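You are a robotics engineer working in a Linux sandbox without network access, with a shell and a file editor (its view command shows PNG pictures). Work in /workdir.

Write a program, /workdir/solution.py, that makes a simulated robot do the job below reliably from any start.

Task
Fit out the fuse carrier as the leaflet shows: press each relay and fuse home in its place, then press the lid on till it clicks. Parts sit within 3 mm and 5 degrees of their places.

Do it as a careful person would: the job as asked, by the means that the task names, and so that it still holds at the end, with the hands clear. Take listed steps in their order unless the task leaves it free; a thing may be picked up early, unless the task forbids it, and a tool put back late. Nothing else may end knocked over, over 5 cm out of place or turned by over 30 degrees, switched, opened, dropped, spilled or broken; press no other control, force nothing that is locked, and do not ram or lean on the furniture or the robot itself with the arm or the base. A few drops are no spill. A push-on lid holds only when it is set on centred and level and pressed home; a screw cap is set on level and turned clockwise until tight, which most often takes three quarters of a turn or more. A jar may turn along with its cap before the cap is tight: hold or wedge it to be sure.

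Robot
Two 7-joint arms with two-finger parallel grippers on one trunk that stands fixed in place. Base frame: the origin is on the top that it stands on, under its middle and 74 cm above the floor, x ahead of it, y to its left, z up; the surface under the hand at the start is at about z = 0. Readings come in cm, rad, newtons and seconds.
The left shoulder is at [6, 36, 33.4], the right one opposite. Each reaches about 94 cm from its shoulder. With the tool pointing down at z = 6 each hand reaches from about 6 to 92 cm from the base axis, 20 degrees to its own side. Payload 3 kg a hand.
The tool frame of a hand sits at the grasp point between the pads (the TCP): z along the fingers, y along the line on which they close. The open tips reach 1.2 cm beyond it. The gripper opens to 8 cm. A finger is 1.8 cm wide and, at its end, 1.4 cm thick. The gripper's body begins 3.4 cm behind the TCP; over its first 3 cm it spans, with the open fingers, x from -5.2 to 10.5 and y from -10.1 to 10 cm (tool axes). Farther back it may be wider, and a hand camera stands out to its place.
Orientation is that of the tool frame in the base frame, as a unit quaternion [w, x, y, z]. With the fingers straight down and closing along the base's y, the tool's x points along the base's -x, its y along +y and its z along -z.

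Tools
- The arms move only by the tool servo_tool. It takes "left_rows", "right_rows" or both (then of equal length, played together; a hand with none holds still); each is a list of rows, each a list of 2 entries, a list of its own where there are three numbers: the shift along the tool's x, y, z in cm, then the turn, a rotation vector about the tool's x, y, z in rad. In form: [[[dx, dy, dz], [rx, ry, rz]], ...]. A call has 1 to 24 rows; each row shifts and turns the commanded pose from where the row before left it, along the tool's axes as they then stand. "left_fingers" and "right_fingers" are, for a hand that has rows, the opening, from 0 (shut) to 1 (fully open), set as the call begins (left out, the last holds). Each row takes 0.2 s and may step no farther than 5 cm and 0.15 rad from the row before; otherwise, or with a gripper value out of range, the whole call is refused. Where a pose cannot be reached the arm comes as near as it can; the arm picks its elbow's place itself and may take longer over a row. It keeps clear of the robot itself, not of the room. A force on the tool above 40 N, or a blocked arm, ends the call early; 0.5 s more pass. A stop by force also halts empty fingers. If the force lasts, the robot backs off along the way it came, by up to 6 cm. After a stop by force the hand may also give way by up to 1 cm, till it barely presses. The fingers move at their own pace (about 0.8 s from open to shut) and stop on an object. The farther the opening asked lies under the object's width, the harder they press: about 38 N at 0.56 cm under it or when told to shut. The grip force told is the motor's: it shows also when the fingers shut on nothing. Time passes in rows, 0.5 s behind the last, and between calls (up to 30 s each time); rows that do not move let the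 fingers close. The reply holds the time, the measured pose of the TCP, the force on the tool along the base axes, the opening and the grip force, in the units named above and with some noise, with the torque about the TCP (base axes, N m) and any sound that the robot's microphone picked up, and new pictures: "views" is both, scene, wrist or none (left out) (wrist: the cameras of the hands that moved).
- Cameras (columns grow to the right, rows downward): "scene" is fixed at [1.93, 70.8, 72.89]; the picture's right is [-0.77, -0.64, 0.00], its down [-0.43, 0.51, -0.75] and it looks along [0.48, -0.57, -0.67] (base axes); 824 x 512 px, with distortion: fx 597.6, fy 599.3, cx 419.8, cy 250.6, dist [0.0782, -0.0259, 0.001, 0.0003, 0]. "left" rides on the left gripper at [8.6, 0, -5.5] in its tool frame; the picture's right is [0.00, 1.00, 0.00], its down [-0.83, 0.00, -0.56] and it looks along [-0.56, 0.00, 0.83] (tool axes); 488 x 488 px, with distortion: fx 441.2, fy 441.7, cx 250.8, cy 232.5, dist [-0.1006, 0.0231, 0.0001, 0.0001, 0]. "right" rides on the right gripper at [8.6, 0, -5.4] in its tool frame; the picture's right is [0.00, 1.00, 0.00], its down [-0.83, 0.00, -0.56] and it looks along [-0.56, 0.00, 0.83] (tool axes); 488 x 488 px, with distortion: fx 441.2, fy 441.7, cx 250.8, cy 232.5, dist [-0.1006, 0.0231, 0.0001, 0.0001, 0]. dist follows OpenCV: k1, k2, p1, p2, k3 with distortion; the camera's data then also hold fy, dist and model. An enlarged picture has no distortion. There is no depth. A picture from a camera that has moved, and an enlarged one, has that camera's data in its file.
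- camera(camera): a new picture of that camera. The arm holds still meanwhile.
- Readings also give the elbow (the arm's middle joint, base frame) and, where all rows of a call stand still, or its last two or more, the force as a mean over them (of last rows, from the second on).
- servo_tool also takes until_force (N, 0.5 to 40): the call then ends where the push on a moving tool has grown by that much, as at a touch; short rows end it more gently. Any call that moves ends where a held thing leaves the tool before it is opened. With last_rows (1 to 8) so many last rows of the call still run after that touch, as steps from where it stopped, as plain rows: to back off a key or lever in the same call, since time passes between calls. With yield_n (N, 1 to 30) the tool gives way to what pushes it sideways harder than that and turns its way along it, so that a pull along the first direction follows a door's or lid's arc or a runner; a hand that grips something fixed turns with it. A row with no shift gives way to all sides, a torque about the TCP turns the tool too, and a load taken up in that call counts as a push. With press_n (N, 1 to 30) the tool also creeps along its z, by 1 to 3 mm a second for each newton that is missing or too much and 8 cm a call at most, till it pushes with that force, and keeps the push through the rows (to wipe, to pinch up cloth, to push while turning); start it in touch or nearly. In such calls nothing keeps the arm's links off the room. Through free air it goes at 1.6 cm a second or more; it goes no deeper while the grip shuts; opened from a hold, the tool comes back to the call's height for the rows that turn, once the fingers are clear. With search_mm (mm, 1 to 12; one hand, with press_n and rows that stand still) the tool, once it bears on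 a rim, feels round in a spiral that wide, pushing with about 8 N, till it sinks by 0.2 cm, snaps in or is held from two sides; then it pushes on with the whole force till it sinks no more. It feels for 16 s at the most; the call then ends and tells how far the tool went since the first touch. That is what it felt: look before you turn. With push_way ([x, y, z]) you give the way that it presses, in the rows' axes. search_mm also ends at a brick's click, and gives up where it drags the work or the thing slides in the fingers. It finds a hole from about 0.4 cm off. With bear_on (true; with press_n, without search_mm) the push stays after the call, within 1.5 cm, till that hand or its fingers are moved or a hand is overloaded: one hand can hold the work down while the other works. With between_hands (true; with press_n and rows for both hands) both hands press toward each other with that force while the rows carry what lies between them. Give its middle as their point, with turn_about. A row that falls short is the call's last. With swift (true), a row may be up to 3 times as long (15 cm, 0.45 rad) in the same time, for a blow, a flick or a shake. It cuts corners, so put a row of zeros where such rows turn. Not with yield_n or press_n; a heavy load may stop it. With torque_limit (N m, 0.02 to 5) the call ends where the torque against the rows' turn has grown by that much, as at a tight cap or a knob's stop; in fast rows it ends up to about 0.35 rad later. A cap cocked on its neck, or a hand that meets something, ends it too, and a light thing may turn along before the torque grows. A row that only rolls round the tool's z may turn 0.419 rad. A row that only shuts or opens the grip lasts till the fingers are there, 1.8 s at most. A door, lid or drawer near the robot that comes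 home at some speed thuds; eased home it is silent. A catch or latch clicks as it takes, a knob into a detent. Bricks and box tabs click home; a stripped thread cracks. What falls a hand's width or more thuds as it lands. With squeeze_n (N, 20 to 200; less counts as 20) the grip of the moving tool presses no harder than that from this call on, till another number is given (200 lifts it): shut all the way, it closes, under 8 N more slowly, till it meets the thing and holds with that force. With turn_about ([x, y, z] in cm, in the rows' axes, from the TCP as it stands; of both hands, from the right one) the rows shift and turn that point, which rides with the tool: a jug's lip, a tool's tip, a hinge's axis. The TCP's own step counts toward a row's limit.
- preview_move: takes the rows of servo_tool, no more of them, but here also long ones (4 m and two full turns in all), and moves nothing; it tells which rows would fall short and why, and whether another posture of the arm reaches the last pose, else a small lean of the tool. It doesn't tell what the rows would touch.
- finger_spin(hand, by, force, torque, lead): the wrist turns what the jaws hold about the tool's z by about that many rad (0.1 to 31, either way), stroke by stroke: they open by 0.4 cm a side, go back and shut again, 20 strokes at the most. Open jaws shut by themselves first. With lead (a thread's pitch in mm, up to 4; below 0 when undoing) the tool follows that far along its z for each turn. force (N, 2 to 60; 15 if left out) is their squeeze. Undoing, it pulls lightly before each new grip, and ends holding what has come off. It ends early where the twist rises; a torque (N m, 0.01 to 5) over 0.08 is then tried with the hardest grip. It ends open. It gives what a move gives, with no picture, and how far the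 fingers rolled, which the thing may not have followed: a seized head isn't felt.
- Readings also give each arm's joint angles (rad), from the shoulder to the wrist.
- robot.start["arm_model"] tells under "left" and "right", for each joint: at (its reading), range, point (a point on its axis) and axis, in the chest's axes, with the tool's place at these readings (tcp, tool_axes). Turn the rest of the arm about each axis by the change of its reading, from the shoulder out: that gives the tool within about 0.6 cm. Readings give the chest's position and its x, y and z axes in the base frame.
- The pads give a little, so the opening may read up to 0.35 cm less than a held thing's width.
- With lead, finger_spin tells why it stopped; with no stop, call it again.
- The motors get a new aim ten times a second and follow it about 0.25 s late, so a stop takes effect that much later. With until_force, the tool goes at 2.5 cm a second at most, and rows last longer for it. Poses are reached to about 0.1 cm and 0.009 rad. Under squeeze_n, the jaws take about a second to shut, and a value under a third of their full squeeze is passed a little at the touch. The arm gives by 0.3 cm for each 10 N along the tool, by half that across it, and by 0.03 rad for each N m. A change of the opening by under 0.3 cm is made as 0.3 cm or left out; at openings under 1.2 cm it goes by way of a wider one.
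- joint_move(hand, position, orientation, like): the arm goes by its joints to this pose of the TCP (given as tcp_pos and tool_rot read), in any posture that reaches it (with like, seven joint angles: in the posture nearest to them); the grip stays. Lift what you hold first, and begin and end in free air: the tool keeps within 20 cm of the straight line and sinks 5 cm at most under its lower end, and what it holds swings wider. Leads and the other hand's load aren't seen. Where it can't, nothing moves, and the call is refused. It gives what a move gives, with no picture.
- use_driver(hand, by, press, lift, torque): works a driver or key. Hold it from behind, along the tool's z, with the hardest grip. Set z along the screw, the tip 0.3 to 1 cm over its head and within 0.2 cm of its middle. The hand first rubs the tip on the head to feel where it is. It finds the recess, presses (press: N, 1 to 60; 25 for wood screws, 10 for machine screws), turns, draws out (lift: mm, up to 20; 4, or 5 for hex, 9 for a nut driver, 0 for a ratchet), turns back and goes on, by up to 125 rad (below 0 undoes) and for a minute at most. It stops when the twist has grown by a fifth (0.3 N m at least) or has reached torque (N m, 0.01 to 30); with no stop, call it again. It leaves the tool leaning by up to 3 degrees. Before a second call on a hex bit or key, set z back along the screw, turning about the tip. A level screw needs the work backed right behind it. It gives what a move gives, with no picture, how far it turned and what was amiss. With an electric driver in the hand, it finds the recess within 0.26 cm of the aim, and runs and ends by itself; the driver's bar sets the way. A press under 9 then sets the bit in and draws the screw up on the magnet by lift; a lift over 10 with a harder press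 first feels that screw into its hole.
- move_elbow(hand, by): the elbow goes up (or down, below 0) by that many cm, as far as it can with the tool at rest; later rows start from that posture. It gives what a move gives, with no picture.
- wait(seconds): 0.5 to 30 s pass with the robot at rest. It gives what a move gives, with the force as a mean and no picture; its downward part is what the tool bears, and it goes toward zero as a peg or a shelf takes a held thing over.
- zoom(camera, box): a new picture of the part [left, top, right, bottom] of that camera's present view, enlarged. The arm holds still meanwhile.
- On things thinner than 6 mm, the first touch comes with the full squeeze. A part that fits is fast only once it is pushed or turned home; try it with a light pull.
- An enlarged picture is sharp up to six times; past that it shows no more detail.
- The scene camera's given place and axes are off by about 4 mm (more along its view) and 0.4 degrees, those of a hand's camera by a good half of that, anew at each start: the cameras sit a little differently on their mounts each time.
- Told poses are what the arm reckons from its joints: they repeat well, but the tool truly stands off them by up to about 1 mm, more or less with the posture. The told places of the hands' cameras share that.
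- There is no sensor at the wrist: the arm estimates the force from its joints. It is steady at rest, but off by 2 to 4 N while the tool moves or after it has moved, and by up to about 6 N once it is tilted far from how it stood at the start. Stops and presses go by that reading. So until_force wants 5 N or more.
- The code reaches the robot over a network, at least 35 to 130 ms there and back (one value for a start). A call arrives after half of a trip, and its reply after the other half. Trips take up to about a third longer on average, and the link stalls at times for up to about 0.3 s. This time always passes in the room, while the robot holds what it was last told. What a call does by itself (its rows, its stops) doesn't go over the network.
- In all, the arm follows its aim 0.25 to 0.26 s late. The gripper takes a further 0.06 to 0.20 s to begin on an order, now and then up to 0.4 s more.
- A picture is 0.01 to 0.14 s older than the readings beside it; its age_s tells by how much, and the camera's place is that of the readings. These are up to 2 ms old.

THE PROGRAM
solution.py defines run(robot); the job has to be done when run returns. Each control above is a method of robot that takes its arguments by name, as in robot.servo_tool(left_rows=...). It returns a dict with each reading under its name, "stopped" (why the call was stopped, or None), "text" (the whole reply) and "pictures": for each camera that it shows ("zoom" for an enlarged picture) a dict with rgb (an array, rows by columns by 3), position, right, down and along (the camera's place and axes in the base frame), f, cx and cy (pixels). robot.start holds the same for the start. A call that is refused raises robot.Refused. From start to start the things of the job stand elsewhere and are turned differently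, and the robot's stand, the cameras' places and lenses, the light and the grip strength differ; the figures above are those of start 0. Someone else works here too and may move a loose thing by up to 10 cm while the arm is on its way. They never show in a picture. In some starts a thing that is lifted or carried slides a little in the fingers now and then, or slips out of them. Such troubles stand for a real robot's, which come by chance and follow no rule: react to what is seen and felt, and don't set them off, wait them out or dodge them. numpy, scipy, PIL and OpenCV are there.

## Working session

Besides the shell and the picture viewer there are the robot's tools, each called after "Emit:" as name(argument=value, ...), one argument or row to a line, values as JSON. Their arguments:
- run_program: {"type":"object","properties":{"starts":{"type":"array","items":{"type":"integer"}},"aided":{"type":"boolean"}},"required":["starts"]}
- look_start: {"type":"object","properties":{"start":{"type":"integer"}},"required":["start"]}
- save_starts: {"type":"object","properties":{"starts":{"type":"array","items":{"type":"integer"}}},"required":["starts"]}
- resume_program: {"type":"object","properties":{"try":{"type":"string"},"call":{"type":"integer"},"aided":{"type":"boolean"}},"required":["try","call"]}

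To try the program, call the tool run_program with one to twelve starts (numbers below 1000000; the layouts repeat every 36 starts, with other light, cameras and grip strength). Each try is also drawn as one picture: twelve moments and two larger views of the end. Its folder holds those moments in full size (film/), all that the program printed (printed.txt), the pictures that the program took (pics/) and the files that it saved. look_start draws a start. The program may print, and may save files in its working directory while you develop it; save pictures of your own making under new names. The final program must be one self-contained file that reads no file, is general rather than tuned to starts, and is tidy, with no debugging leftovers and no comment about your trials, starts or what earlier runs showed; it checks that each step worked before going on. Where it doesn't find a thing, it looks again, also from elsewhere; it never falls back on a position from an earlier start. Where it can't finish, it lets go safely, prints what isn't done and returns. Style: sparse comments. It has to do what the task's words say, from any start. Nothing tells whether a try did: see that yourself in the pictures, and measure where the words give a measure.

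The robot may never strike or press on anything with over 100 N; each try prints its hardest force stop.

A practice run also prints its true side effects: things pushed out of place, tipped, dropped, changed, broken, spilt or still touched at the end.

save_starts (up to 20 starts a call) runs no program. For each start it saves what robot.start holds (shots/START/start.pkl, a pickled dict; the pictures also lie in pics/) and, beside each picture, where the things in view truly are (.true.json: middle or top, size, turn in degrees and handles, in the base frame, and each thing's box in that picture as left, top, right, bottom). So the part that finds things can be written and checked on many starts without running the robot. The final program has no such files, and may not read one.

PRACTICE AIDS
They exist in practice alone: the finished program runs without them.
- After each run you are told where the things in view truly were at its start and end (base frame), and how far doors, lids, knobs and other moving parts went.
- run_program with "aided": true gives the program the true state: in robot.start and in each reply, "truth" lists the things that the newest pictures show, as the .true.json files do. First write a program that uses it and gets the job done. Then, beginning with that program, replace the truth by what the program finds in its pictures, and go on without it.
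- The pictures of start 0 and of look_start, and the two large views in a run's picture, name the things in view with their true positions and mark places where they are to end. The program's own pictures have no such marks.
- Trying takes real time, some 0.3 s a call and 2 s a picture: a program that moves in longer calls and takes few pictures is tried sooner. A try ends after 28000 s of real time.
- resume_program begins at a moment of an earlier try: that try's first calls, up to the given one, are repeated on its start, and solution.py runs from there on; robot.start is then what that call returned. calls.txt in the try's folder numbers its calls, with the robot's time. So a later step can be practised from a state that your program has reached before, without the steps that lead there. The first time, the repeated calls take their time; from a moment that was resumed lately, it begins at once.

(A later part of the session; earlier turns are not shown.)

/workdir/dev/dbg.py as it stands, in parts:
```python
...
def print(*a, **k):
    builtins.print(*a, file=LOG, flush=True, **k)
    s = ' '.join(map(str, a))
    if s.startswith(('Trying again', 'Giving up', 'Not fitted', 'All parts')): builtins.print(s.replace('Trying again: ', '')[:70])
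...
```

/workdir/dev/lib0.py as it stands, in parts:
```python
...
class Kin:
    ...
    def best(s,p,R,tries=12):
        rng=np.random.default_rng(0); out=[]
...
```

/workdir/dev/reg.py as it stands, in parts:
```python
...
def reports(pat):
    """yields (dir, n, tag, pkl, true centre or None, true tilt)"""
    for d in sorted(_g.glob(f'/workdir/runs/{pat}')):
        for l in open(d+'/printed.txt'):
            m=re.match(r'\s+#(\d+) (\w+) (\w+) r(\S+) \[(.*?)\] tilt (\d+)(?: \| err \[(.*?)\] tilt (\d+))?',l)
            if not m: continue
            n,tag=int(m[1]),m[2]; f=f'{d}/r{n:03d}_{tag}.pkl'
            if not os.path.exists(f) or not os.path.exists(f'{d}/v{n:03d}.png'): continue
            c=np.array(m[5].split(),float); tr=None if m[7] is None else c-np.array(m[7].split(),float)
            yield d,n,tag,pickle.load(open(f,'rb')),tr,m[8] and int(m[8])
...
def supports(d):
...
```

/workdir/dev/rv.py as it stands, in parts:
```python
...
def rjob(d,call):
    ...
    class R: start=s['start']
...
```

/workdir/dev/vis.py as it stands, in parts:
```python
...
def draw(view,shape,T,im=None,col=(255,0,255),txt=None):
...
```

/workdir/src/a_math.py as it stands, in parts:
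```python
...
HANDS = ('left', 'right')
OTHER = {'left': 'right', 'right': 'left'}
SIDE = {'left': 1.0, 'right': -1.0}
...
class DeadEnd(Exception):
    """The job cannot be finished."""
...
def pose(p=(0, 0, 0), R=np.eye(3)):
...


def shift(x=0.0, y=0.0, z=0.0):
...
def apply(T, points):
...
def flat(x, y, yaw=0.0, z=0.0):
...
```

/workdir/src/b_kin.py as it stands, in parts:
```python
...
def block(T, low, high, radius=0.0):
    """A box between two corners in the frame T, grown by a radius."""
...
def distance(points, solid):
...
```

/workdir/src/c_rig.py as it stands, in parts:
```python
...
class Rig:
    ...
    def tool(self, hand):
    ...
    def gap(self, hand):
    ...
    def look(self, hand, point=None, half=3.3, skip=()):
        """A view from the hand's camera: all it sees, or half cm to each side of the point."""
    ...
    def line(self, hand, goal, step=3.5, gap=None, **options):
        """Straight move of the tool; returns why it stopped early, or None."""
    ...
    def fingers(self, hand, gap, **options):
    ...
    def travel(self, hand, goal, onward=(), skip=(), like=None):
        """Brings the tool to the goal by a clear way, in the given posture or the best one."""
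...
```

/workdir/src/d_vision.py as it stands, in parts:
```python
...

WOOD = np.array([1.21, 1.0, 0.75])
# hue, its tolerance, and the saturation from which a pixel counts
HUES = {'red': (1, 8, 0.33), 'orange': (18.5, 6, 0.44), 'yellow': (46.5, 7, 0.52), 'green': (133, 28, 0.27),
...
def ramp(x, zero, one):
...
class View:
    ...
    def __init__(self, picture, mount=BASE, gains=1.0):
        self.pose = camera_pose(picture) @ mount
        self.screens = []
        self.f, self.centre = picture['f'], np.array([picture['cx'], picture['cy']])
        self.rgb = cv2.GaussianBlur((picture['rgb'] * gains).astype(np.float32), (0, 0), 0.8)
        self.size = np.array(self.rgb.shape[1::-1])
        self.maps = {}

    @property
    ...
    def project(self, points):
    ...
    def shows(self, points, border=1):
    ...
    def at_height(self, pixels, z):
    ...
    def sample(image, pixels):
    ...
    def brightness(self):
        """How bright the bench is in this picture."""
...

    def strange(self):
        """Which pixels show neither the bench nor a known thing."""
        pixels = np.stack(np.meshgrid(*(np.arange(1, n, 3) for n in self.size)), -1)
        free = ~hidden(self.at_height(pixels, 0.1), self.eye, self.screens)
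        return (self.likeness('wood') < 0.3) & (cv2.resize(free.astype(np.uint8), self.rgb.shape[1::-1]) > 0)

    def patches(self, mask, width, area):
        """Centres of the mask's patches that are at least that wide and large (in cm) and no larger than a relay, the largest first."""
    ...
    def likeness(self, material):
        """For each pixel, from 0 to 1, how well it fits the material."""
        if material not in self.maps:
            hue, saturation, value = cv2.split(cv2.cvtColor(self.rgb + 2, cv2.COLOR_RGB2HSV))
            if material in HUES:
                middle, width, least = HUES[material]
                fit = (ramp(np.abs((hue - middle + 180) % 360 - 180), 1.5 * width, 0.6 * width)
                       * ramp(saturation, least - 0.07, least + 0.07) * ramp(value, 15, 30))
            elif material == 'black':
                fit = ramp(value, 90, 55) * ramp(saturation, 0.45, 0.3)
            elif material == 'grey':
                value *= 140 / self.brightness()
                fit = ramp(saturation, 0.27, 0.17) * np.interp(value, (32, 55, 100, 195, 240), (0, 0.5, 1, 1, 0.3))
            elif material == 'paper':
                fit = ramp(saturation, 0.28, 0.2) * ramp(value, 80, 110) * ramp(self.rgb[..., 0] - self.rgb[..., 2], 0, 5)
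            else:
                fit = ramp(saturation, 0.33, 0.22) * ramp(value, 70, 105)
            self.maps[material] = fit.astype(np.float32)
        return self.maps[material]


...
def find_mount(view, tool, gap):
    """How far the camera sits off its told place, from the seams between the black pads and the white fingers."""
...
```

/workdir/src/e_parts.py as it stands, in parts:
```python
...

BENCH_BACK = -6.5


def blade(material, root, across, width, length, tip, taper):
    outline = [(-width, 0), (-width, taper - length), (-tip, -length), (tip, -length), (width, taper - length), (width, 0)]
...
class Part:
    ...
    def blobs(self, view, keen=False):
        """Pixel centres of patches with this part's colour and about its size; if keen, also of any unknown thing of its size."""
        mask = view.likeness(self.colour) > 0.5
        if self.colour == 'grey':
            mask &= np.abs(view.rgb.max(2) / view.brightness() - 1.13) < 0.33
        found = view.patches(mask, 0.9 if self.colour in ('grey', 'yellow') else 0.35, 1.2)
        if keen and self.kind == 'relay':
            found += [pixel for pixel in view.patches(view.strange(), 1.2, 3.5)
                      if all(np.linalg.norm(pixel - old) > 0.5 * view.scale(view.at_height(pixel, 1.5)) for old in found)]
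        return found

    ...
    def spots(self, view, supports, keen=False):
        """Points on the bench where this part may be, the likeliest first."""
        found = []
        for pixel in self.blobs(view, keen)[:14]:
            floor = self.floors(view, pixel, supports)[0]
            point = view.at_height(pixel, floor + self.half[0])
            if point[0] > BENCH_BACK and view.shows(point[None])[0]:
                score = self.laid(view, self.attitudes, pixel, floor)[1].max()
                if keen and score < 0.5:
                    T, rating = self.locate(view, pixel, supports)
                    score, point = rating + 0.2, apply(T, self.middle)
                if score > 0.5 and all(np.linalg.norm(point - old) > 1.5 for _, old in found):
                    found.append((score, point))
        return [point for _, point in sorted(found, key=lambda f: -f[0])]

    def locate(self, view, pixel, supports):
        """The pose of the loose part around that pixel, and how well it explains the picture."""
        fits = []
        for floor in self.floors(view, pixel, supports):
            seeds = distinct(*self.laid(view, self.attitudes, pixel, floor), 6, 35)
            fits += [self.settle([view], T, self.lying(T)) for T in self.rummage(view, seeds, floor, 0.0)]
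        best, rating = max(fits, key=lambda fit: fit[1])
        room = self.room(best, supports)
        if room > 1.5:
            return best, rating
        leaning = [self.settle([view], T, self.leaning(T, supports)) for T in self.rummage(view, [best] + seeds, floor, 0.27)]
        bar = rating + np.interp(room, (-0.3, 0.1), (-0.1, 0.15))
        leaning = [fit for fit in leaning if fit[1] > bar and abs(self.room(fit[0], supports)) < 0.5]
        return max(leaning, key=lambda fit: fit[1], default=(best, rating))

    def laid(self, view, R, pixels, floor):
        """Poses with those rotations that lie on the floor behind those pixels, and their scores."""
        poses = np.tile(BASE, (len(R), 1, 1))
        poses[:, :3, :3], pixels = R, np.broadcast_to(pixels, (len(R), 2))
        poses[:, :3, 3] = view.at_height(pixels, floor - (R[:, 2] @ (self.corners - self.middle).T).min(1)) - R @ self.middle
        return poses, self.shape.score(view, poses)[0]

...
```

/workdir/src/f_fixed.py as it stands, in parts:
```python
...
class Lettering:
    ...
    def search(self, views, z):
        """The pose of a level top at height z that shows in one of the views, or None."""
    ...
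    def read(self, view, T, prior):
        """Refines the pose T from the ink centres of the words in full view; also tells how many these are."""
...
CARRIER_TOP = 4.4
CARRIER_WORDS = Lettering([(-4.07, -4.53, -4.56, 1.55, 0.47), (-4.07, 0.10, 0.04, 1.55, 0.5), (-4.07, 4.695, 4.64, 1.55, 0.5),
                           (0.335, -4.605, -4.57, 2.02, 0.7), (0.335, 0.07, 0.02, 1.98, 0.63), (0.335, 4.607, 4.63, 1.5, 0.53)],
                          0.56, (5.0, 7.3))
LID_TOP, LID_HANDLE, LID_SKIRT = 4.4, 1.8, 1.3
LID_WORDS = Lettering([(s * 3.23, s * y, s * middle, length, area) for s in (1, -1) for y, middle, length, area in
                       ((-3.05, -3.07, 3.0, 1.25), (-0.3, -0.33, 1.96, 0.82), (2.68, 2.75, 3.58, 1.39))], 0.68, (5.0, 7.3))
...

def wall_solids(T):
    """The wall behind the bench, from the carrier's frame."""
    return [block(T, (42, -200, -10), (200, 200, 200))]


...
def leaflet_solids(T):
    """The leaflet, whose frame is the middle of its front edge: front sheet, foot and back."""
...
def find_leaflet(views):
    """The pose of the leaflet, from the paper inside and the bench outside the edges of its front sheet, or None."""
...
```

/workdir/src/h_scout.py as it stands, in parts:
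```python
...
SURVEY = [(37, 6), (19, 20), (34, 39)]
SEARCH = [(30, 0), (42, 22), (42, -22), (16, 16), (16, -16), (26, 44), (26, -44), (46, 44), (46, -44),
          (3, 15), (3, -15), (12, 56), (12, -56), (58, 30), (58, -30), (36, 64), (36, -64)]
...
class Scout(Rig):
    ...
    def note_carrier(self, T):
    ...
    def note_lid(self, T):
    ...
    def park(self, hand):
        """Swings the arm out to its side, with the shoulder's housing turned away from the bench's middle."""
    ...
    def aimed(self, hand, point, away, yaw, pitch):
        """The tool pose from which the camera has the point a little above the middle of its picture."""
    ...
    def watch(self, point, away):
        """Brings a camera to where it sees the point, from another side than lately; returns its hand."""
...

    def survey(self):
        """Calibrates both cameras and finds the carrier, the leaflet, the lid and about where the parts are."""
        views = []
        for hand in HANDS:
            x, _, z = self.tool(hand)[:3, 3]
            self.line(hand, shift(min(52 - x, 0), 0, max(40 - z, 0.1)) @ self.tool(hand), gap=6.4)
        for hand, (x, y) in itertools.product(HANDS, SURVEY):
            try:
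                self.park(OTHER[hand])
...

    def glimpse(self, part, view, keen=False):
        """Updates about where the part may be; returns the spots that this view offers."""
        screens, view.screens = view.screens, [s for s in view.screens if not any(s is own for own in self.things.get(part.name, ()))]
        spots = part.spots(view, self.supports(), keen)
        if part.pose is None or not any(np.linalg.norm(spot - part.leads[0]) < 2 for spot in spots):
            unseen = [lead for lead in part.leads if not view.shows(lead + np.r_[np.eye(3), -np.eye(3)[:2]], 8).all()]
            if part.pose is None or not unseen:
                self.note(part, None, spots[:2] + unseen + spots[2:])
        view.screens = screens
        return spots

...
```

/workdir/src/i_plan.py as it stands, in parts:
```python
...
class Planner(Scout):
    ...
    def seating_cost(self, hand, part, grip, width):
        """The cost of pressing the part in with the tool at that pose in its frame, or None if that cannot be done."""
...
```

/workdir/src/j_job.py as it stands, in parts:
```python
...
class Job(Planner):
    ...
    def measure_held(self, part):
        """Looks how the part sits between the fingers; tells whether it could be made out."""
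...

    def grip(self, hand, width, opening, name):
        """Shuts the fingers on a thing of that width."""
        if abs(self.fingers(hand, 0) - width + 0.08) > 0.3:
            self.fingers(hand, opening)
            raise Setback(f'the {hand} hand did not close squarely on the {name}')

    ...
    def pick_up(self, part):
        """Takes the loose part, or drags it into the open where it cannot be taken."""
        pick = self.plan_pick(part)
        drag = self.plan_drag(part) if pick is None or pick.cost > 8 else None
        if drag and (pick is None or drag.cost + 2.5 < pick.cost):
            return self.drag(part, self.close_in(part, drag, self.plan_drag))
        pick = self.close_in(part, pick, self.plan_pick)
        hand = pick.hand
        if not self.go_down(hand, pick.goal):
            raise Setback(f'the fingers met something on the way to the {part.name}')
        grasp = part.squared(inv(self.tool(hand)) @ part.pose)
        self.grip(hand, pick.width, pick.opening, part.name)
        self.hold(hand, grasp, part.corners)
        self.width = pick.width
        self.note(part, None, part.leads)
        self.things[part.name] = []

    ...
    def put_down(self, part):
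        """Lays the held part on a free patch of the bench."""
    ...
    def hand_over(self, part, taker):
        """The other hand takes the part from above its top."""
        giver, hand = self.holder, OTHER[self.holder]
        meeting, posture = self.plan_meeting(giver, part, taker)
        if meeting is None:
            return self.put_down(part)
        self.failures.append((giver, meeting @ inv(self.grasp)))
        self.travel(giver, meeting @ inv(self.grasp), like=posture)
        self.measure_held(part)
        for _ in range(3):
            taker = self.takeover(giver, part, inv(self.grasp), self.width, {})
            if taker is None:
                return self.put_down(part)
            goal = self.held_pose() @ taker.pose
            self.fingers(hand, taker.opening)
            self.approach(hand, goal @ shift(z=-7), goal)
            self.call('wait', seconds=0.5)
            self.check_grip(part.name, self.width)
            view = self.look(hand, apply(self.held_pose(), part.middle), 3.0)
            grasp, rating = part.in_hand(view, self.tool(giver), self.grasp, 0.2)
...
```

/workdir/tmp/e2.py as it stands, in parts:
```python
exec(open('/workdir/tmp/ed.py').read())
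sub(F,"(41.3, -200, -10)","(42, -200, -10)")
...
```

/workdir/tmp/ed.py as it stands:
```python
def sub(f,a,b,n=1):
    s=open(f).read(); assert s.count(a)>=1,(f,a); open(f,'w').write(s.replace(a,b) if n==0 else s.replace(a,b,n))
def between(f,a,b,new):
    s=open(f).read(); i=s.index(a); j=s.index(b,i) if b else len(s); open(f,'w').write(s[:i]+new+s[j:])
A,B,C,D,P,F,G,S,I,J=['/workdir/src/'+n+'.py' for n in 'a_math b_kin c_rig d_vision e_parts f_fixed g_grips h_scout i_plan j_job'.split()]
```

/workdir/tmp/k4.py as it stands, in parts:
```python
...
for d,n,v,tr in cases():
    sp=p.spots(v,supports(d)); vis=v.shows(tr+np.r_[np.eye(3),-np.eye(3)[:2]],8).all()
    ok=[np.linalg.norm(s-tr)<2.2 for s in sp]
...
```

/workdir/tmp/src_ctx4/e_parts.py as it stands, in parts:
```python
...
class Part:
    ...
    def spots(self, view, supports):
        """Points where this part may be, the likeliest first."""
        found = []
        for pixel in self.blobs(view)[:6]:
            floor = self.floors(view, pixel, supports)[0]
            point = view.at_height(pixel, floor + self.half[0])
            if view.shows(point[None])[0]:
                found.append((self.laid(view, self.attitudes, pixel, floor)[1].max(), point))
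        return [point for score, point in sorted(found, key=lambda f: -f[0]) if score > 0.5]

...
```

View /workdir/tmp/m.png

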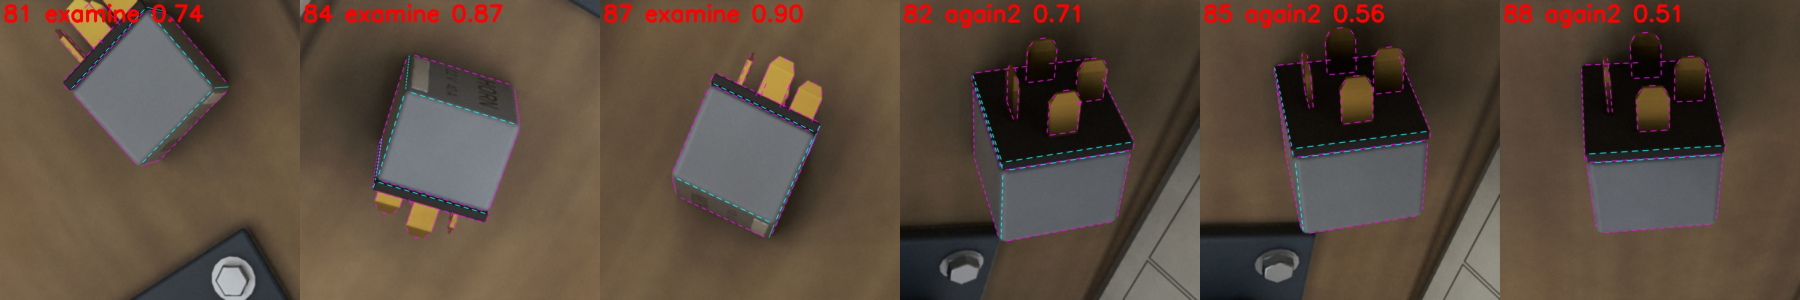

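```bash
cd /workdir && sed -i "s#for l in open(d+'/printed.txt'):#for l in open(d+'/log.txt' if os.path.exists(d+'/log.txt') else d+'/printed.txt'):#" dev/reg.py && python tmp/r2.py '028_*' grey > tmp/grey_before.txt; cat > tmp/e3.py <<'X'
exec(open('/workdir/tmp/ed.py').read())
sub(D,"WOOD = np.array([1.21, 1.0, 0.75])\n","WOOD, RACK_GREY = np.array([[1.21, 1.0, 0.75], [0.987, 1.0, 0.982]])\n")
sub(D,'''        self.rgb = cv2.GaussianBlur((picture['rgb'] * gains).astype(np.float32), (0, 0), 0.8)
        self.size = np.array(self.rgb.shape[1::-1])
        self.maps = {}
''','''        self.raw = cv2.GaussianBlur(picture['rgb'].astype(np.float32), (0, 0), 0.8)
        self.size = np.array(self.raw.shape[1::-1])
        self.tint(gains)

    def tint(self, gains):
        self.rgb, self.maps = (self.raw * gains).astype(np.float32), {}
''')
sub(D,'''    def strange(self):''','''    def blueness(self):
        r, g, b = cv2.split(cv2.GaussianBlur(self.rgb + 2, (0, 0), 1.3))
        return (b - r) / g

    def strange(self):''')
sub(D,'''(0, 0.5, 1, 1, 0.3))
''','''(0, 0.5, 1, 1, 0.3))
                fit *= 1 - 0.85 * ramp(value, 95, 130) * ramp(self.blueness(), 0.045, 0.015)
''')
sub(P,"            mask &= np.abs(view.rgb.max(2) / view.brightness() - 1.13) < 0.33\n","            mask &= (np.abs(view.rgb.max(2) / view.brightness() - 1.13) < 0.45) & (view.blueness() > 0.04)\n")
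sub(P,'''        """Poses with those rotations that lie on the floor behind those pixels, and their scores."""
''','''        """Poses with those rotations that lie on the floor behind those pixels, and their scores; pins sink into a rack."""
''')
sub(P,'''        poses[:, :3, 3] = view.at_height(pixels, floor - (R[:, 2] @ (self.corners - self.middle).T).min(1)) - R @ self.middle
''','''        lowest = floor - self.pins * (1 < floor < 2) * (R[:, 2, 2] > 0.95)
        poses[:, :3, 3] = view.at_height(pixels, lowest - (R[:, 2] @ (self.corners - self.middle).T).min(1)) - R @ self.middle
''')
sub(P,"        if room > 1.5:\n            return best","        if room > 1.5 or (best[2, 2] > 0.95 and 1 < best[2, 3] < 2.2 and rating > 0.6):\n            return best")
sub(F,"def wall_solids(T):",'''def rack_balance(views, T):
    """Channel gains that give the racks their usual grey, or None where the views show too little of them."""
    spots = [(-3.8 + 1.9 * s, 23.5 + y, -2.65) for s in (-1, 1) for y in range(-8, 9)]
    points = apply(T, spots + [(-6.7 + s, -23.5 + y, -2.55) for s in (-1, 1) for y in range(-8, 9)])
    colours = np.concatenate([view.sample(view.raw, view.project(points))[view.shows(points, 4)] for view in views])
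    colours = colours[(colours.max(1) < 245) & (colours.min(1) > 90)]
    return RACK_GREY / np.median(colours / colours[:, 1:2], 0) if len(colours) > 20 else None


def wall_solids(T):''')
between(S,"    def survey(self):","    def glimpse(",'''    def overview(self, hand):
        """Views of this hand's half of the bench; its camera's place is calibrated on the way."""
        views = []
        for x, y in SURVEY:
            try:
                self.park(OTHER[hand])
                self.travel(hand, self.aimed(hand, np.array([x, SIDE[hand] * y, 0]), 48, 0, 30))
            except Setback as setback:
                print(setback)
            if not views:
                self.mount[hand] = pose(find_mount(self.look(hand), self.tool(hand), self.gap(hand)))
                self.fingers(hand, 0)
            views.append(self.look(hand))
        return views

    def survey(self):
        """Finds the carrier, the leaflet, the lid and about where the parts are."""
        for hand in HANDS:
            x, _, z = self.tool(hand)[:3, 3]
            self.line(hand, shift(min(52 - x, 0), 0, max(40 - z, 0.1)) @ self.tool(hand), gap=6.4)
        overviews = {hand: self.overview(hand) for hand in HANDS}
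        views = overviews['left'] + overviews['right']
        carrier, leaflet = CARRIER_WORDS.search(views, CARRIER_TOP), find_leaflet(views)
        for x, y in SEARCH:
            if carrier is not None and leaflet is not None:
                break
            hand = self.watch(np.array([x, y, 0.0]), 52)
            views += [self.look(hand)] if hand else []
            carrier = CARRIER_WORDS.search(views[-1:], CARRIER_TOP) if carrier is None else carrier
            leaflet = find_leaflet(views) if leaflet is None else leaflet
        if carrier is None:
            raise DeadEnd('the carrier was not found')
        self.note_carrier(carrier)
        self.things['leaflet'] = [] if leaflet is None else leaflet_solids(leaflet)
        self.note_lid(LID_WORDS.search(views, LID_TOP))
        self.clutter = 5.0
        for hand in HANDS:
            gains = rack_balance(overviews[hand], carrier)
            if gains is not None:
                self.tints[hand] = 4 * [gains]
                for view in overviews[hand]:
                    view.tint(gains)
        for view in views:
            view.screens += self.things['leaflet']
            for part in self.parts:
                self.glimpse(part, view)

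''')
sub(S,"        spots = part.spots(view, self.supports(), keen)\n","        spots = [spot for spot in part.spots(view, self.supports(), keen) if distance(spot, bench_solid(self.carrier)) < 0]\n")
sub(F,"def wall_solids(T):",'''def bench_solid(T):
    """The space over the bench's top, from the carrier's frame."""
    return block(flat(0, T[1, 3]), (-6.5, -64.5, -1), (T[0, 3] + 41.5, 64.5, 20))


def wall_solids(T):''')
sub(P,"BENCH_BACK = -6.5\n\n\n","\n")
sub(P,"if point[0] > BENCH_BACK and view.shows","if view.shows")
sub(J,'''    def grip(self, hand, width, opening, name):
        """Shuts the fingers on a thing of that width."""
        if abs(self.fingers(hand, 0) - width + 0.08) > 0.3:
''','''    def grip(self, hand, width, opening, name, slack=0.22):
        """Shuts the fingers on a thing of that width."""
        if not -0.38 < self.fingers(hand, 0) - width < slack:
''')
sub(J,"self.grip(hand, pick.width, pick.opening, part.name)","self.grip(hand, pick.width, pick.opening, part.name, 0.55)")
sub(J,"        self.measure_held(part)\n        if self.seating_cost(self.holder","        self.measure_held(part)\n        if self.gap(self.holder) > self.width + 0.22:\n            return self.put_down(part)\n        if self.seating_cost(self.holder")
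X
python tmp/e3.py; cat >> dev/rv.py <<'X'
_rv=rview; _G={}
def rview(d,n):
    v=_rv(d,n); h=v.meta['hand']
    if (d,h) not in _G:
        c=sorted(_g.glob(d+'/s*.pkl'))[0]; vs=[_rv(d,i) for i in ((1,2,3) if h=='left' else (5,6,7))]
        _G[d,h]=rack_balance(vs,rjob(d,int(c[-8:-4])).carrier)
    if _G[d,h] is not None: v.tint(_G[d,h])
    else: print('no gains',d,h)
    return v
X
sed -i 's/sp=p.spots(v,supports(d));/sp=[s for s in p.spots(v,supports(d)) if s[0]>-6.5 and abs(s[1])<60];/' tmp/k4.py; python tmp/k4.py; python tmp/r2.py '028_*' grey > tmp/grey_after.txt; cat tmp/grey_after.txt
```

```text
visible 72 hit 72 false 41
examine 10#37 0.78>0.54 BAD(0.9,56/90); 10#40 0.84>0.81; ; ; ; ; ; ; ; ; 14#51 0.42>0.48; 14#54 noblob; ; ; 14#61 0.59>0.49; ; 14#65 1.02>0.94; ; ; ; ; ; ; ; ; ; t2#56 0.22>0.00 BAD(99.4,90/90); ; ; t2#80 0.24>0.00 BAD(13.8,90/90); ; t2#82 0.76>0.23 BAD(1.7,0/90); 27#37 0.80>0.59; 27#47 0.82>0.87; 30#10 0.97>0.89; ; ; ; ; 30#38 0.96>0.94; 30#41 0.83>0.81; ; ; ; ; 34#70 0.56>0.12 BAD(7.5,90/0); 34#74 noblob; ; ; ; ; ; ; 34#125 0.49>0.12 BAD(8.2,90/0); 34#132 noblob; 34#133 noblob; ; 34#141 noblob; ; ; 34#150 noblob; ; ; ; 34#168 0.56>0.13 BAD(9.1,0/0); ; ; ; ; ; ; 34#193 0.55>0.80 BAD(0.8,90/0); ; ; ; ; ; ; ; ; t4#60 0.62>0.35 BAD(41.7,123/90); ; ; ; ; t4#81 0.74>0.71; t4#84 0.87>0.81; t4#87 0.90>0.86; t5#10 0.88>0.82; ; t5#29 0.95>0.85; ; t5#47 0.87>0.78; ; t6#33 0.74>0.72; t6#37 0.98>0.86; t6#40 0.94>0.91; ; t8#37 0.89>0.73; t8#41 1.02>0.85; t9#20 0.81>0.77; t9#30 1.03>0.92
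held 10#42 0.74>0.73; 10#43 0.09>0.09; 10#45 0.93>0.97; 10#46 0.85>0.78; 14#67 0.66>0.57; 14#68 0.36>0.33; 14#70 1.02>0.82; 14#71 0.75>0.66; t2#84 1.03>1.00; t2#85 0.86>0.80; t2#87 0.99>0.99; t2#88 0.84>0.78; 27#49 0.79>0.70; 27#50 0.26>0.20; 27#52 0.83>0.79; 27#53 0.80>0.73; 30#43 0.82>0.81; 30#44 0.20>0.20 BAD(1.7,46/16); 30#46 0.83>0.78; 30#47 0.74>0.65; 34#195 0.66>0.64; 34#196 0.96>0.91; t4#89 0.59>0.56; t4#90 0.15>0.13 BAD(1.7,45/15); t4#92 0.78>0.75; t4#93 0.70>0.62; t5#49 0.79>0.67; t5#50 0.41>0.34; t5#52 0.89>0.84; t5#53 0.63>0.58; t6#35 1.02>1.02; t6#42 0.64>0.52; t6#43 0.40>0.33; t6#45 1.00>0.98; t6#46 1.10>1.03; t8#39 0.72>0.63; t8#43 0.69>0.67; t8#44 0.29>0.24; t8#46 0.85>0.80; t8#47 0.68>0.62; t9#32 0.77>0.76; t9#33 0.10>0.11; t9#35 0.85>0.81; t9#36 0.59>0.56
seated 10#48 0.54>0.45; 14#73 0.58>0.53; t2#90 0.61>0.55; 27#55 0.63>0.59; 30#49 0.65>0.60; 34#198 0.58>0.49; t4#95 0.62>0.57; t5#55 0.64>0.59; t6#48 0.99>0.93; t8#49 0.63>0.60; t9#38 0.58>0.51
```

```bash
cd /workdir && cat > tmp/k6.py <<'X'
exec(open('/workdir/dev/reg.py').read())
p=PARTS['grey']; cols=[]
for a in sys.argv[1:]:
    s,n=a.split('#'); d=f'/workdir/runs/028_start{s}'; v=rview(d,int(n))
    bl=sorted(p.blobs(v),key=lambda q:np.linalg.norm(q-244))[:1]
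    if bl: T,r=p.locate(v,bl[0],supports(d)); im=draw(v,p.shape,T,txt=f'{a} {r:.2f} b{v.brightness():.0f}'); cv2.circle(im,tuple(bl[0].astype(int)),4,(0,255,0),-1)
    else: im=np.clip(v.rgb,0,255).astype(np.uint8)[:,:,::-1].copy()
    g=cv2.cvtColor((v.likeness('grey')*255).astype(np.uint8),cv2.COLOR_GRAY2BGR); b=cv2.applyColorMap((np.clip((v.blueness()+.05)/.2,0,1)*255).astype(np.uint8),cv2.COLORMAP_JET)
    cols.append(cv2.resize(np.vstack([im,g,b]),(260,780),interpolation=cv2.INTER_AREA))
cv2.imwrite('/workdir/tmp/m.png',np.hstack(cols))
X
python tmp/k6.py 10#37 2#82 34#193 14#54 14#61 27#37 34#132
```

```text
(no output)
```

View /workdir/tmp/m.png

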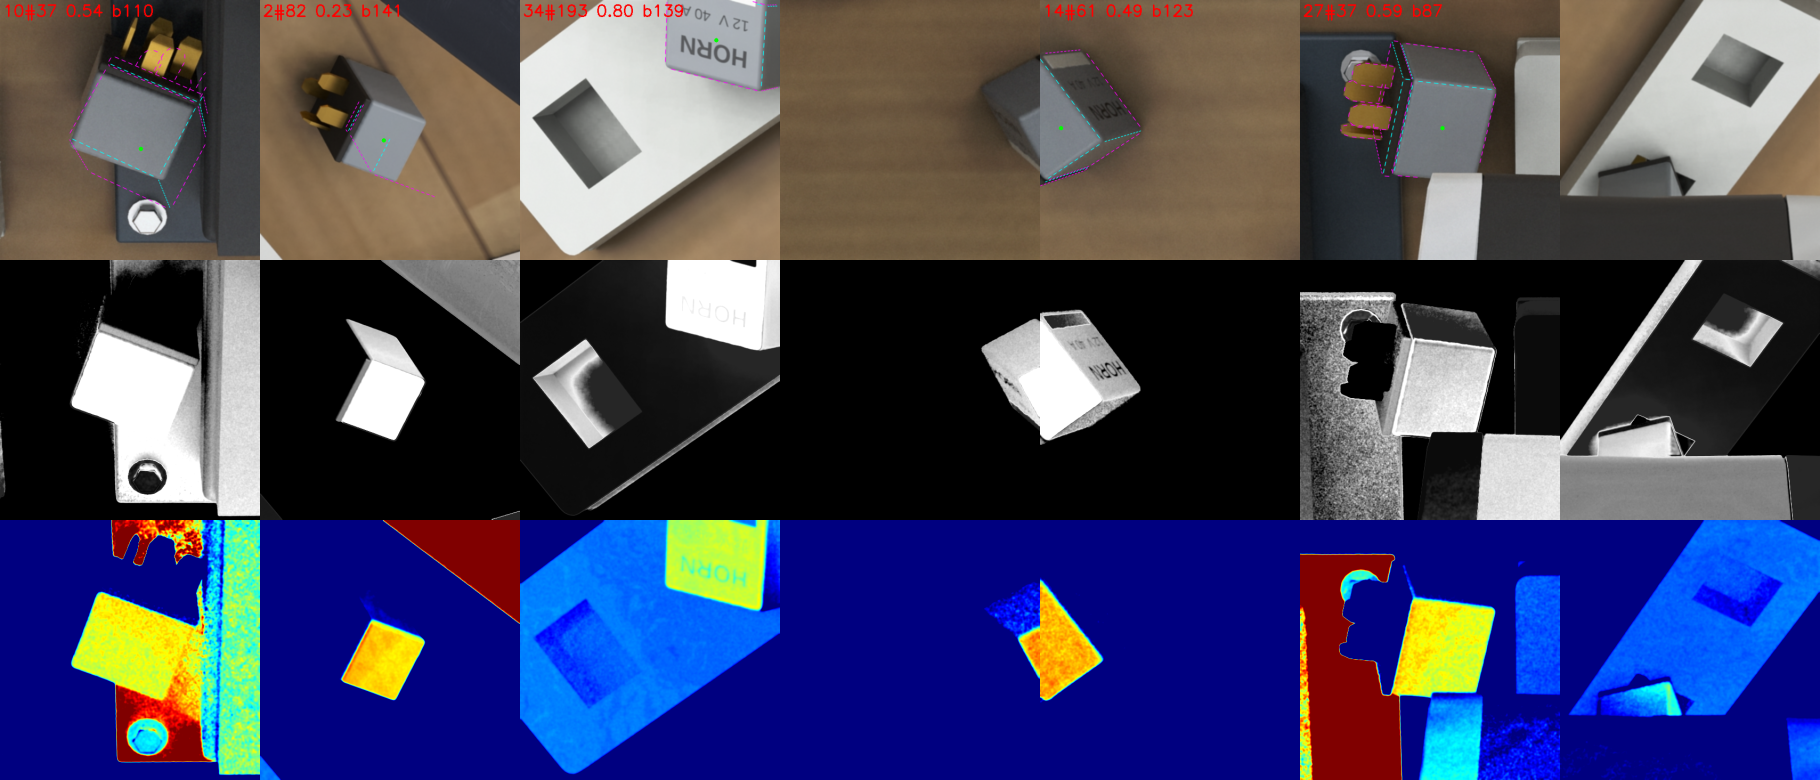

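```bash
cd /workdir && cat > tmp/e4.py <<'X'
exec(open('/workdir/tmp/ed.py').read())
sub(D,'''                fit *= 1 - 0.85 * ramp(value, 95, 130) * ramp(self.blueness(), 0.045, 0.015)
''','''                blueness = self.blueness()
                fit *= (1 - 0.85 * ramp(value, 100, 135) * ramp(np.abs(blueness + 0.005), 0.05, 0.025)) * ramp(blueness, 0.17, 0.12)
''')
between(P,"        mask = view.likeness(self.colour) > 0.5\n","        if keen and self.kind",'''        mask = view.likeness(self.colour) > 0.5
        if self.colour == 'grey':
            tops = view.patches(mask & (np.abs(view.rgb.max(2) / view.brightness() - 1.2) < 0.42) & (view.blueness() > 0.04), 0.9, 1.2)
            found = [view.project(view.at_height(top, 2.8) - 1.4 * Z) for top in tops]
        else:
            found = view.patches(mask, 0.9 if self.colour == 'yellow' else 0.35, 1.2)
''')
X
python tmp/e4.py;  python tmp/k4.py; python tmp/r2.py '028_*' grey | sed 's/ ;//g'; python tmp/k6.py 10#37 2#82 34#193 14#54 14#61 27#37 34#132
```

```text
visible 72 hit 71 false 2
examine 10#37 0.78>0.83; 10#40 0.84>0.82; 14#51 0.42>0.60; 14#54 noblob; 14#61 0.59>0.59; 14#65 1.02>0.99; t2#56 0.22>0.00 BAD(98.5,90/90); t2#80 0.24>0.00 BAD(14.9,90/90); t2#82 0.76>0.73; 27#37 0.80>0.77; 27#47 0.82>0.81; 30#10 0.97>0.94; 30#38 0.96>0.94; 30#41 0.83>0.82; 34#70 0.56>0.00 BAD(9.2,90/0); 34#74 noblob; 34#125 0.49>0.00 BAD(9.7,90/0); 34#132 noblob; 34#133 noblob; 34#141 noblob; 34#150 noblob; 34#168 0.56>0.00 BAD(9.8,90/0); 34#193 0.55>0.92; t4#60 0.62>0.50 BAD(37.2,90/90); t4#81 0.74>0.74; t4#84 0.87>0.84; t4#87 0.90>0.89; t5#10 0.88>0.85; t5#29 0.95>0.92; t5#47 0.87>0.83; t6#33 0.74>0.73; t6#37 0.98>0.90; t6#40 0.94>0.91; t8#37 0.89>0.87; t8#41 1.02>0.96; t9#20 0.81>0.78; t9#30 1.03>0.97
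held 10#42 0.74>0.73; 10#43 0.09>0.08 BAD(1.3,36/15); 10#45 0.93>0.94; 10#46 0.85>0.79; 14#67 0.66>0.57; 14#68 0.36>0.33; 14#70 1.02>0.89; 14#71 0.75>0.70; t2#84 1.03>0.98; t2#85 0.86>0.68; t2#87 0.99>0.97; t2#88 0.84>0.79; 27#49 0.79>0.75; 27#50 0.26>0.16; 27#52 0.83>0.79; 27#53 0.80>0.75; 30#43 0.82>0.80; 30#44 0.20>0.20 BAD(1.7,46/16); 30#46 0.83>0.78; 30#47 0.74>0.68; 34#195 0.66>0.48; 34#196 0.96>0.91; t4#89 0.59>0.56; t4#90 0.15>0.13 BAD(1.7,46/15); t4#92 0.78>0.76; t4#93 0.70>0.66; t5#49 0.79>0.69; t5#50 0.41>0.35; t5#52 0.89>0.84; t5#53 0.63>0.61; t6#35 1.02>1.02; t6#42 0.64>0.52; t6#43 0.40>0.35; t6#45 1.00>0.97; t6#46 1.10>1.04; t8#39 0.72>0.72; t8#43 0.69>0.68; t8#44 0.29>0.23; t8#46 0.85>0.81; t8#47 0.68>0.65; t9#32 0.77>0.76; t9#33 0.10>0.10; t9#35 0.85>0.84; t9#36 0.59>0.58
seated 10#48 0.54>0.46; 14#73 0.58>0.53; t2#90 0.61>0.56; 27#55 0.63>0.59; 30#49 0.65>0.60; 34#198 0.58>0.49; t4#95 0.62>0.57; t5#55 0.64>0.59; t6#48 0.99>0.95; t8#49 0.63>0.60; t9#38 0.58>0.51
```

View /workdir/tmp/m2.png

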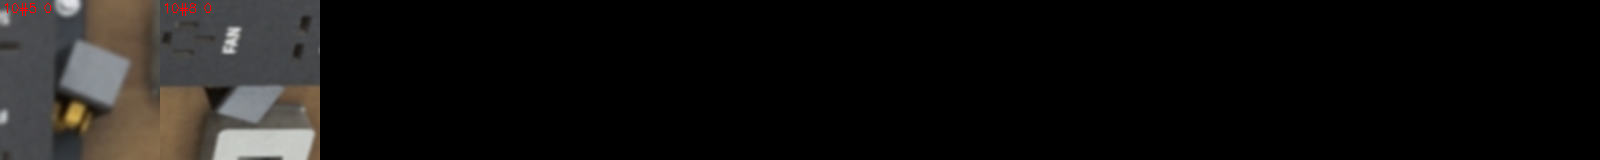

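```bash
cd /workdir; n=$(grep -n "did not find its socket" runs/028_start27/log.txt | head -1 | cut -d: -f1); sed -n $((n-16)),$((n+22))p runs/028_start27/log.txt | cut -c1-230; echo ......; n=$(grep -n "blue 60 A fuse did not find its socket" runs/028_start27/log.txt | head -1 | cut -d: -f1); sed -n $((n-18)),$((n+40))p runs/028_start27/log.txt | cut -c1-230
```

```text
  [71] se l  [20.58, -6.7, 28.23] F [-1.5, 3.3, -2.8] g 4.06  
  [74] se l {'until': 10.0} [23.08, -8.3, 23.15] F [-1.6, 2.9, -2.8] g 4.06  
  [75] se l {'f': 0.0} [23.07, -8.29, 23.14] F [-2.1, 3.4, -3.0] g 2.74  
  [76] se r {'f': 0.52} [24.99, -9.72, 21.43] F [-1.0, -1.0, 0.5] g 4.16  
  [77] se r  [30.64, -13.68, 20.21] F [-1.5, -1.8, 0.6] g 4.16  
-- call 64
   #16 held yellow r0.89 [23.83 -8.89 21.55] tilt 30 | err [ 0.13  0.01 -0.15] tilt 30 | slid [-0.05 -0.02 -0.01] [-0.17  1.78 -0.08]
== insert yellow FUEL relay
  [83] jo r  [32.79, -69.78, 34.32] F [0.0, -1.0, -0.1] g 4.16  
  [86] jo l  [27.27, -1.88, 11.82] F [0.3, 4.1, 0.2] g 2.71  
   #17 held yellow r0.63 [27.82 -1.88  9.67] tilt 19 | err [0.52 0.12 0.17] tilt 1 | slid [ 0.8   0.02 -0.28] [  0.16 -18.84  -0.01]
   carrier left 2 [25.03 -1.98  4.35] [-0.03 -0.02 -0.09]
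  [89] se l  [27.63, -1.99, 11.62] F [1.8, 2.4, 0.7] g 2.71  
  [90] se l  [27.59, -2.0, 8.7] F [-0.2, 1.8, 0.3] g 2.71  
  [94] se l {'press': 8.3} [27.6, -2.01, 8.6] F [-2.2, 3.6, 8.8] g 2.71  
  [102] se l {'press': 10.3, 'search': 5.0} [27.34, -1.8, 8.45] F [-1.1, 0.9, 0.2] g 2.71 stopped in row 4 (left hand): it sank and bears again, or is held from two sides; the comm the left tool went since the first touch: [-0.27,
Trying again: the yellow FUEL relay did not find its socket
  [103] se l  [27.36, -1.82, 12.11] F [-0.2, 1.5, -0.7] g 2.71  
-- call 81
   #19 held yellow r0.36 [26.73 -1.87  9.84] tilt 6 | err [ 0.23  0.03 -0.16] tilt 23 | slid [-0.5  -0.   -0.02] [-0.15  5.8  -0.34]
== insert yellow FUEL relay
  [106] jo l  [27.76, -1.99, 12.2] F [-0.1, 0.2, 1.0] g 2.71  
   #20 held yellow r0.46 [27.27 -2.    9.83] tilt 2 | err [ 0.07  0.1  -0.27] tilt 16 | slid [-0.15 -0.01 -0.08] [-0.06  1.69 -0.17]
   carrier left 5 [25.   -2.01  4.35] [-0.2  -0.04  0.11]
  [108] se l  [27.88, -1.98, 11.82] F [0.7, 0.0, 0.7] g 2.71  
  [109] se l  [27.87, -1.99, 8.81] F [-2.3, 1.0, -0.1] g 2.71  
  [113] se l {'press': 7.9} [27.87, -2.01, 8.54] F [-4.2, 2.4, 8.3] g 2.71  
  [119] se l {'press': 9.9, 'search': 5.0} [28.34, -2.01, 7.99] F [-0.5, 2.1, 2.3] g 2.71 stopped in row 4 (left hand): it sank and bears again, or is held from two sides; the comm the left tool went since the first touch: [0.45, 
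  [120] se l {'press': 27.9} [28.34, -2.08, 7.89] F [-6.4, 9.2, 27.2] g 2.71  
  [123] se l {'f': 0.39} [28.34, -2.07, 7.93] F [-1.0, 1.6, 1.6] g 3.14  
  [124] se l  [28.28, -1.97, 11.28] F [-0.3, 3.3, -1.3] g 3.14  
  [124] se l  [28.36, -2.08, 12.27] F [-0.3, 2.6, -0.8] g 3.14  
   #22 seated yellow r0.71 [27.47 -1.96  5.04] tilt 1 | err [-0.23  0.14 -0.76] tilt 11
-- call 100
== press_home yellow FUEL relay
  [126] se l {'f': 0.0} [28.38, -2.13, 12.37] F [-0.3, 2.7, -0.8] g 0.0  
  [127] jo l  [27.4, -1.99, 13.16] F [-1.7, 1.6, -1.1] g 0.0  
   #23 seated yellow r0.65 [27.45 -1.97  5.1 ] tilt 1 | err [-0.25  0.13 -0.7 ] tilt 11
  [129] se l  [27.47, -1.96, 9.27] F [-1.2, 1.5, -1.5] g 0.0  
......
  [473] se l {'until': 10.0} [32.68, 0.45, 23.99] F [-0.6, 1.5, 0.2] g 2.21  
  [474] se l {'f': 0.0} [32.67, 0.45, 23.99] F [-1.2, 2.0, 0.1] g 0.82  
  [475] se r {'f': 0.54} [33.46, -0.68, 23.17] F [-0.7, -0.8, -0.5] g 4.32  
  [476] se r  [36.93, -6.84, 23.37] F [-1.0, -1.4, 0.5] g 4.32  
-- call 363
   #66 held blue r0.82 [32.98  0.14 22.37] tilt 15 | err [-0.02  0.04 -0.13] tilt 14 | slid [ 0.01 -0.04 -0.13] [ 0.74 -0.06 -0.06]
== insert blue 60 A fuse
  [482] jo r  [27.72, -56.13, 26.37] F [-0.4, -1.8, 0.9] g 4.32  
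  [483] jo r  [32.74, -69.75, 34.29] F [-1.3, -1.1, -0.5] g 4.32  
  [486] jo l  [22.24, -1.89, 11.26] F [-1.5, 1.4, -0.9] g 0.79  
   #67 held blue r0.46 [22.26 -0.78 10.17] tilt 16 | err [0.06 1.32 0.77] tilt 0 | slid [-0.    1.37  0.59] [16.58 -0.04  0.02]
   carrier left 5 [25.03 -1.96  4.38] [-0.15  0.04  0.1 ]
  [489] se l  [22.24, -2.69, 10.6] F [-0.4, 2.9, 0.5] g 0.79  
  [490] se l  [22.2, -2.66, 7.7] F [0.4, 4.3, -1.6] g 0.79  
  [492] se l  [22.2, -2.68, 7.7] F [0.6, 6.1, -1.2] g 0.79  
  [494] se l  [22.21, -2.7, 7.78] F [0.5, 5.8, -2.7] g 0.79  
  [496] se l {'press': 6.0} [22.23, -2.7, 7.69] F [0.2, 7.0, 5.9] g 0.79  
  [513] se l {'press': 8.0, 'search': 5.0} [21.93, -2.11, 7.23] F [0.1, -2.2, 8.6] g 0.79  the left tool went since the first touch: [-0.31, 0.6, -0.44]
Trying again: the blue 60 A fuse did not find its socket
  [514] se l  [21.71, -1.9, 10.67] F [-0.6, 3.9, -0.1] g 0.82  
  [515] se l  [21.99, -2.15, 11.02] F [-0.2, 4.5, 0.6] g 0.79  
-- call 385
   #69 held blue r0.28 [22.01 -1.32  9.64] tilt 1 | err [-0.09  1.78  0.14] tilt 26 | slid [0.   0.08 0.02] [ 0.39 -0.   -0.04]
== insert blue 60 A fuse
  [518] jo l  [22.24, -2.69, 11.0] F [-1.0, 3.4, 0.3] g 0.79  
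   #70 held blue r0.37 [22.25 -1.83  9.62] tilt 1 | err [-0.05  1.77  0.22] tilt 25 | slid [0.   0.08 0.01] [ 0.41 -0.19  0.05]
   carrier left 6 [25.02 -2.    4.34] [-0.02 -0.05  0.16]
  [520] se l  [22.19, -2.89, 10.5] F [-0.2, 3.3, 0.3] g 0.79  
  [521] se l  [22.27, -2.85, 7.92] F [-1.4, 2.4, 7.6] g 0.79  
  [523] se l  [22.27, -2.85, 7.92] F [-0.9, 1.3, 6.1] g 0.79  
  [525] se l  [22.29, -2.86, 7.92] F [-2.0, 1.4, 10.3] g 0.79  
  [527] se l {'press': 14.0} [22.31, -2.86, 7.92] F [-2.5, 2.0, 13.4] g 0.79  
  [535] se l {'press': 16.0, 'search': 5.0} [22.18, -2.52, 7.4] F [1.2, 2.2, 0.3] g 0.79 stopped in row 4 (left hand): it sank and bears again, or is held from two sides; the comm the left tool went since the first touch: [-0.14, 
Trying again: the blue 60 A fuse did not find its socket
  [536] se l  [22.17, -2.56, 10.96] F [-2.6, 2.0, -1.9] g 0.79  
-- call 403
   #72 held blue r0.43 [22.13 -1.88  9.47] tilt 3 | err [-0.07  1.42  0.07] tilt 18 | slid [-0.06 -0.16 -0.09] [-2.82  0.25  0.53]
== insert blue 60 A fuse
  [539] jo l  [22.31, -2.73, 11.03] F [-1.9, 1.3, -0.7] g 0.79  
   #73 held blue r0.41 [22.24 -1.96  9.83] tilt 1 | err [-0.06  1.44  0.43] tilt 15 | slid [-0.01  0.02  0.24] [1.47 0.08 0.04]
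   carrier left 6 [25.04 -2.    4.35] [-0.02 -0.15  0.16]
  [541] se l  [22.22, -2.82, 10.25] F [-2.0, 1.7, -1.5] g 0.79  
  [543] se l  [22.29, -2.64, 7.62] F [-1.9, 3.6, 0.8] g 0.79  
  [544] se l  [22.3, -2.65, 7.64] F [-3.5, 4.6, 1.4] g 0.79  
  [546] se l  [22.31, -2.67, 7.64] F [-2.8, 6.7, 4.0] g 0.79  
  [548] se l {'press': 12.0} [22.35, -2.68, 7.49] F [-1.4, 3.2, -0.5] g 0.79 stopped in row 3 (left hand): the force on the tool passed its limit at 40 N (the readings 
  [565] se l {'press': 14.0, 'search': 5.0} [21.96, -2.24, 7.27] F [-0.6, 2.6, 8.9] g 0.79  the left tool went since the first touch: [-0.4, 0.42, -0.2]
Trying again: the blue 60 A fuse did not find its socket
  [566] se l  [21.92, -2.11, 10.53] F [-2.7, 2.4, -0.4] g 0.79  
  [567] se l  [21.93, -2.23, 10.85] F [-2.1, 2.7, -0.2] g 0.79  
-- call 422
   #75 held blue r0.56 [21.93 -1.68  9.59] tilt 4 | err [-0.07  1.42  0.29] tilt 23 | slid [ 0.01 -0.21 -0.04] [-3.5  -0.02 -0.02]
== insert blue 60 A fuse
  [570] jo l  [22.23, -2.66, 10.84] F [-2.0, 2.3, -0.1] g 0.79  
   #76 held blue r0.55 [22.22 -2.05  9.62] tilt 0 | err [-0.08  1.35  0.42] tilt 19 | slid [ 0.02 -0.03 -0.  ] [-0.22 -0.16 -0.29]
   carrier left 6 [25.02 -1.99  4.37] [-0.01 -0.22  0.17]
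  [572] se l  [22.22, -2.59, 10.28] F [-2.2, 2.2, 1.2] g 0.79  
  [573] se l  [22.39, -2.68, 7.9] F [-1.5, 4.7, 10.3] g 0.79  
  [574] se l  [22.37, -2.67, 7.89] F [2.7, 5.0, 18.8] g 0.79  
```

```bash
cd /workdir && python tmp/mo.py tmp/m.png 4 420 runs/028_start27/r0{16,17,19,20,66,67,69,75}_held.jpg
```

```text
(no output)
```

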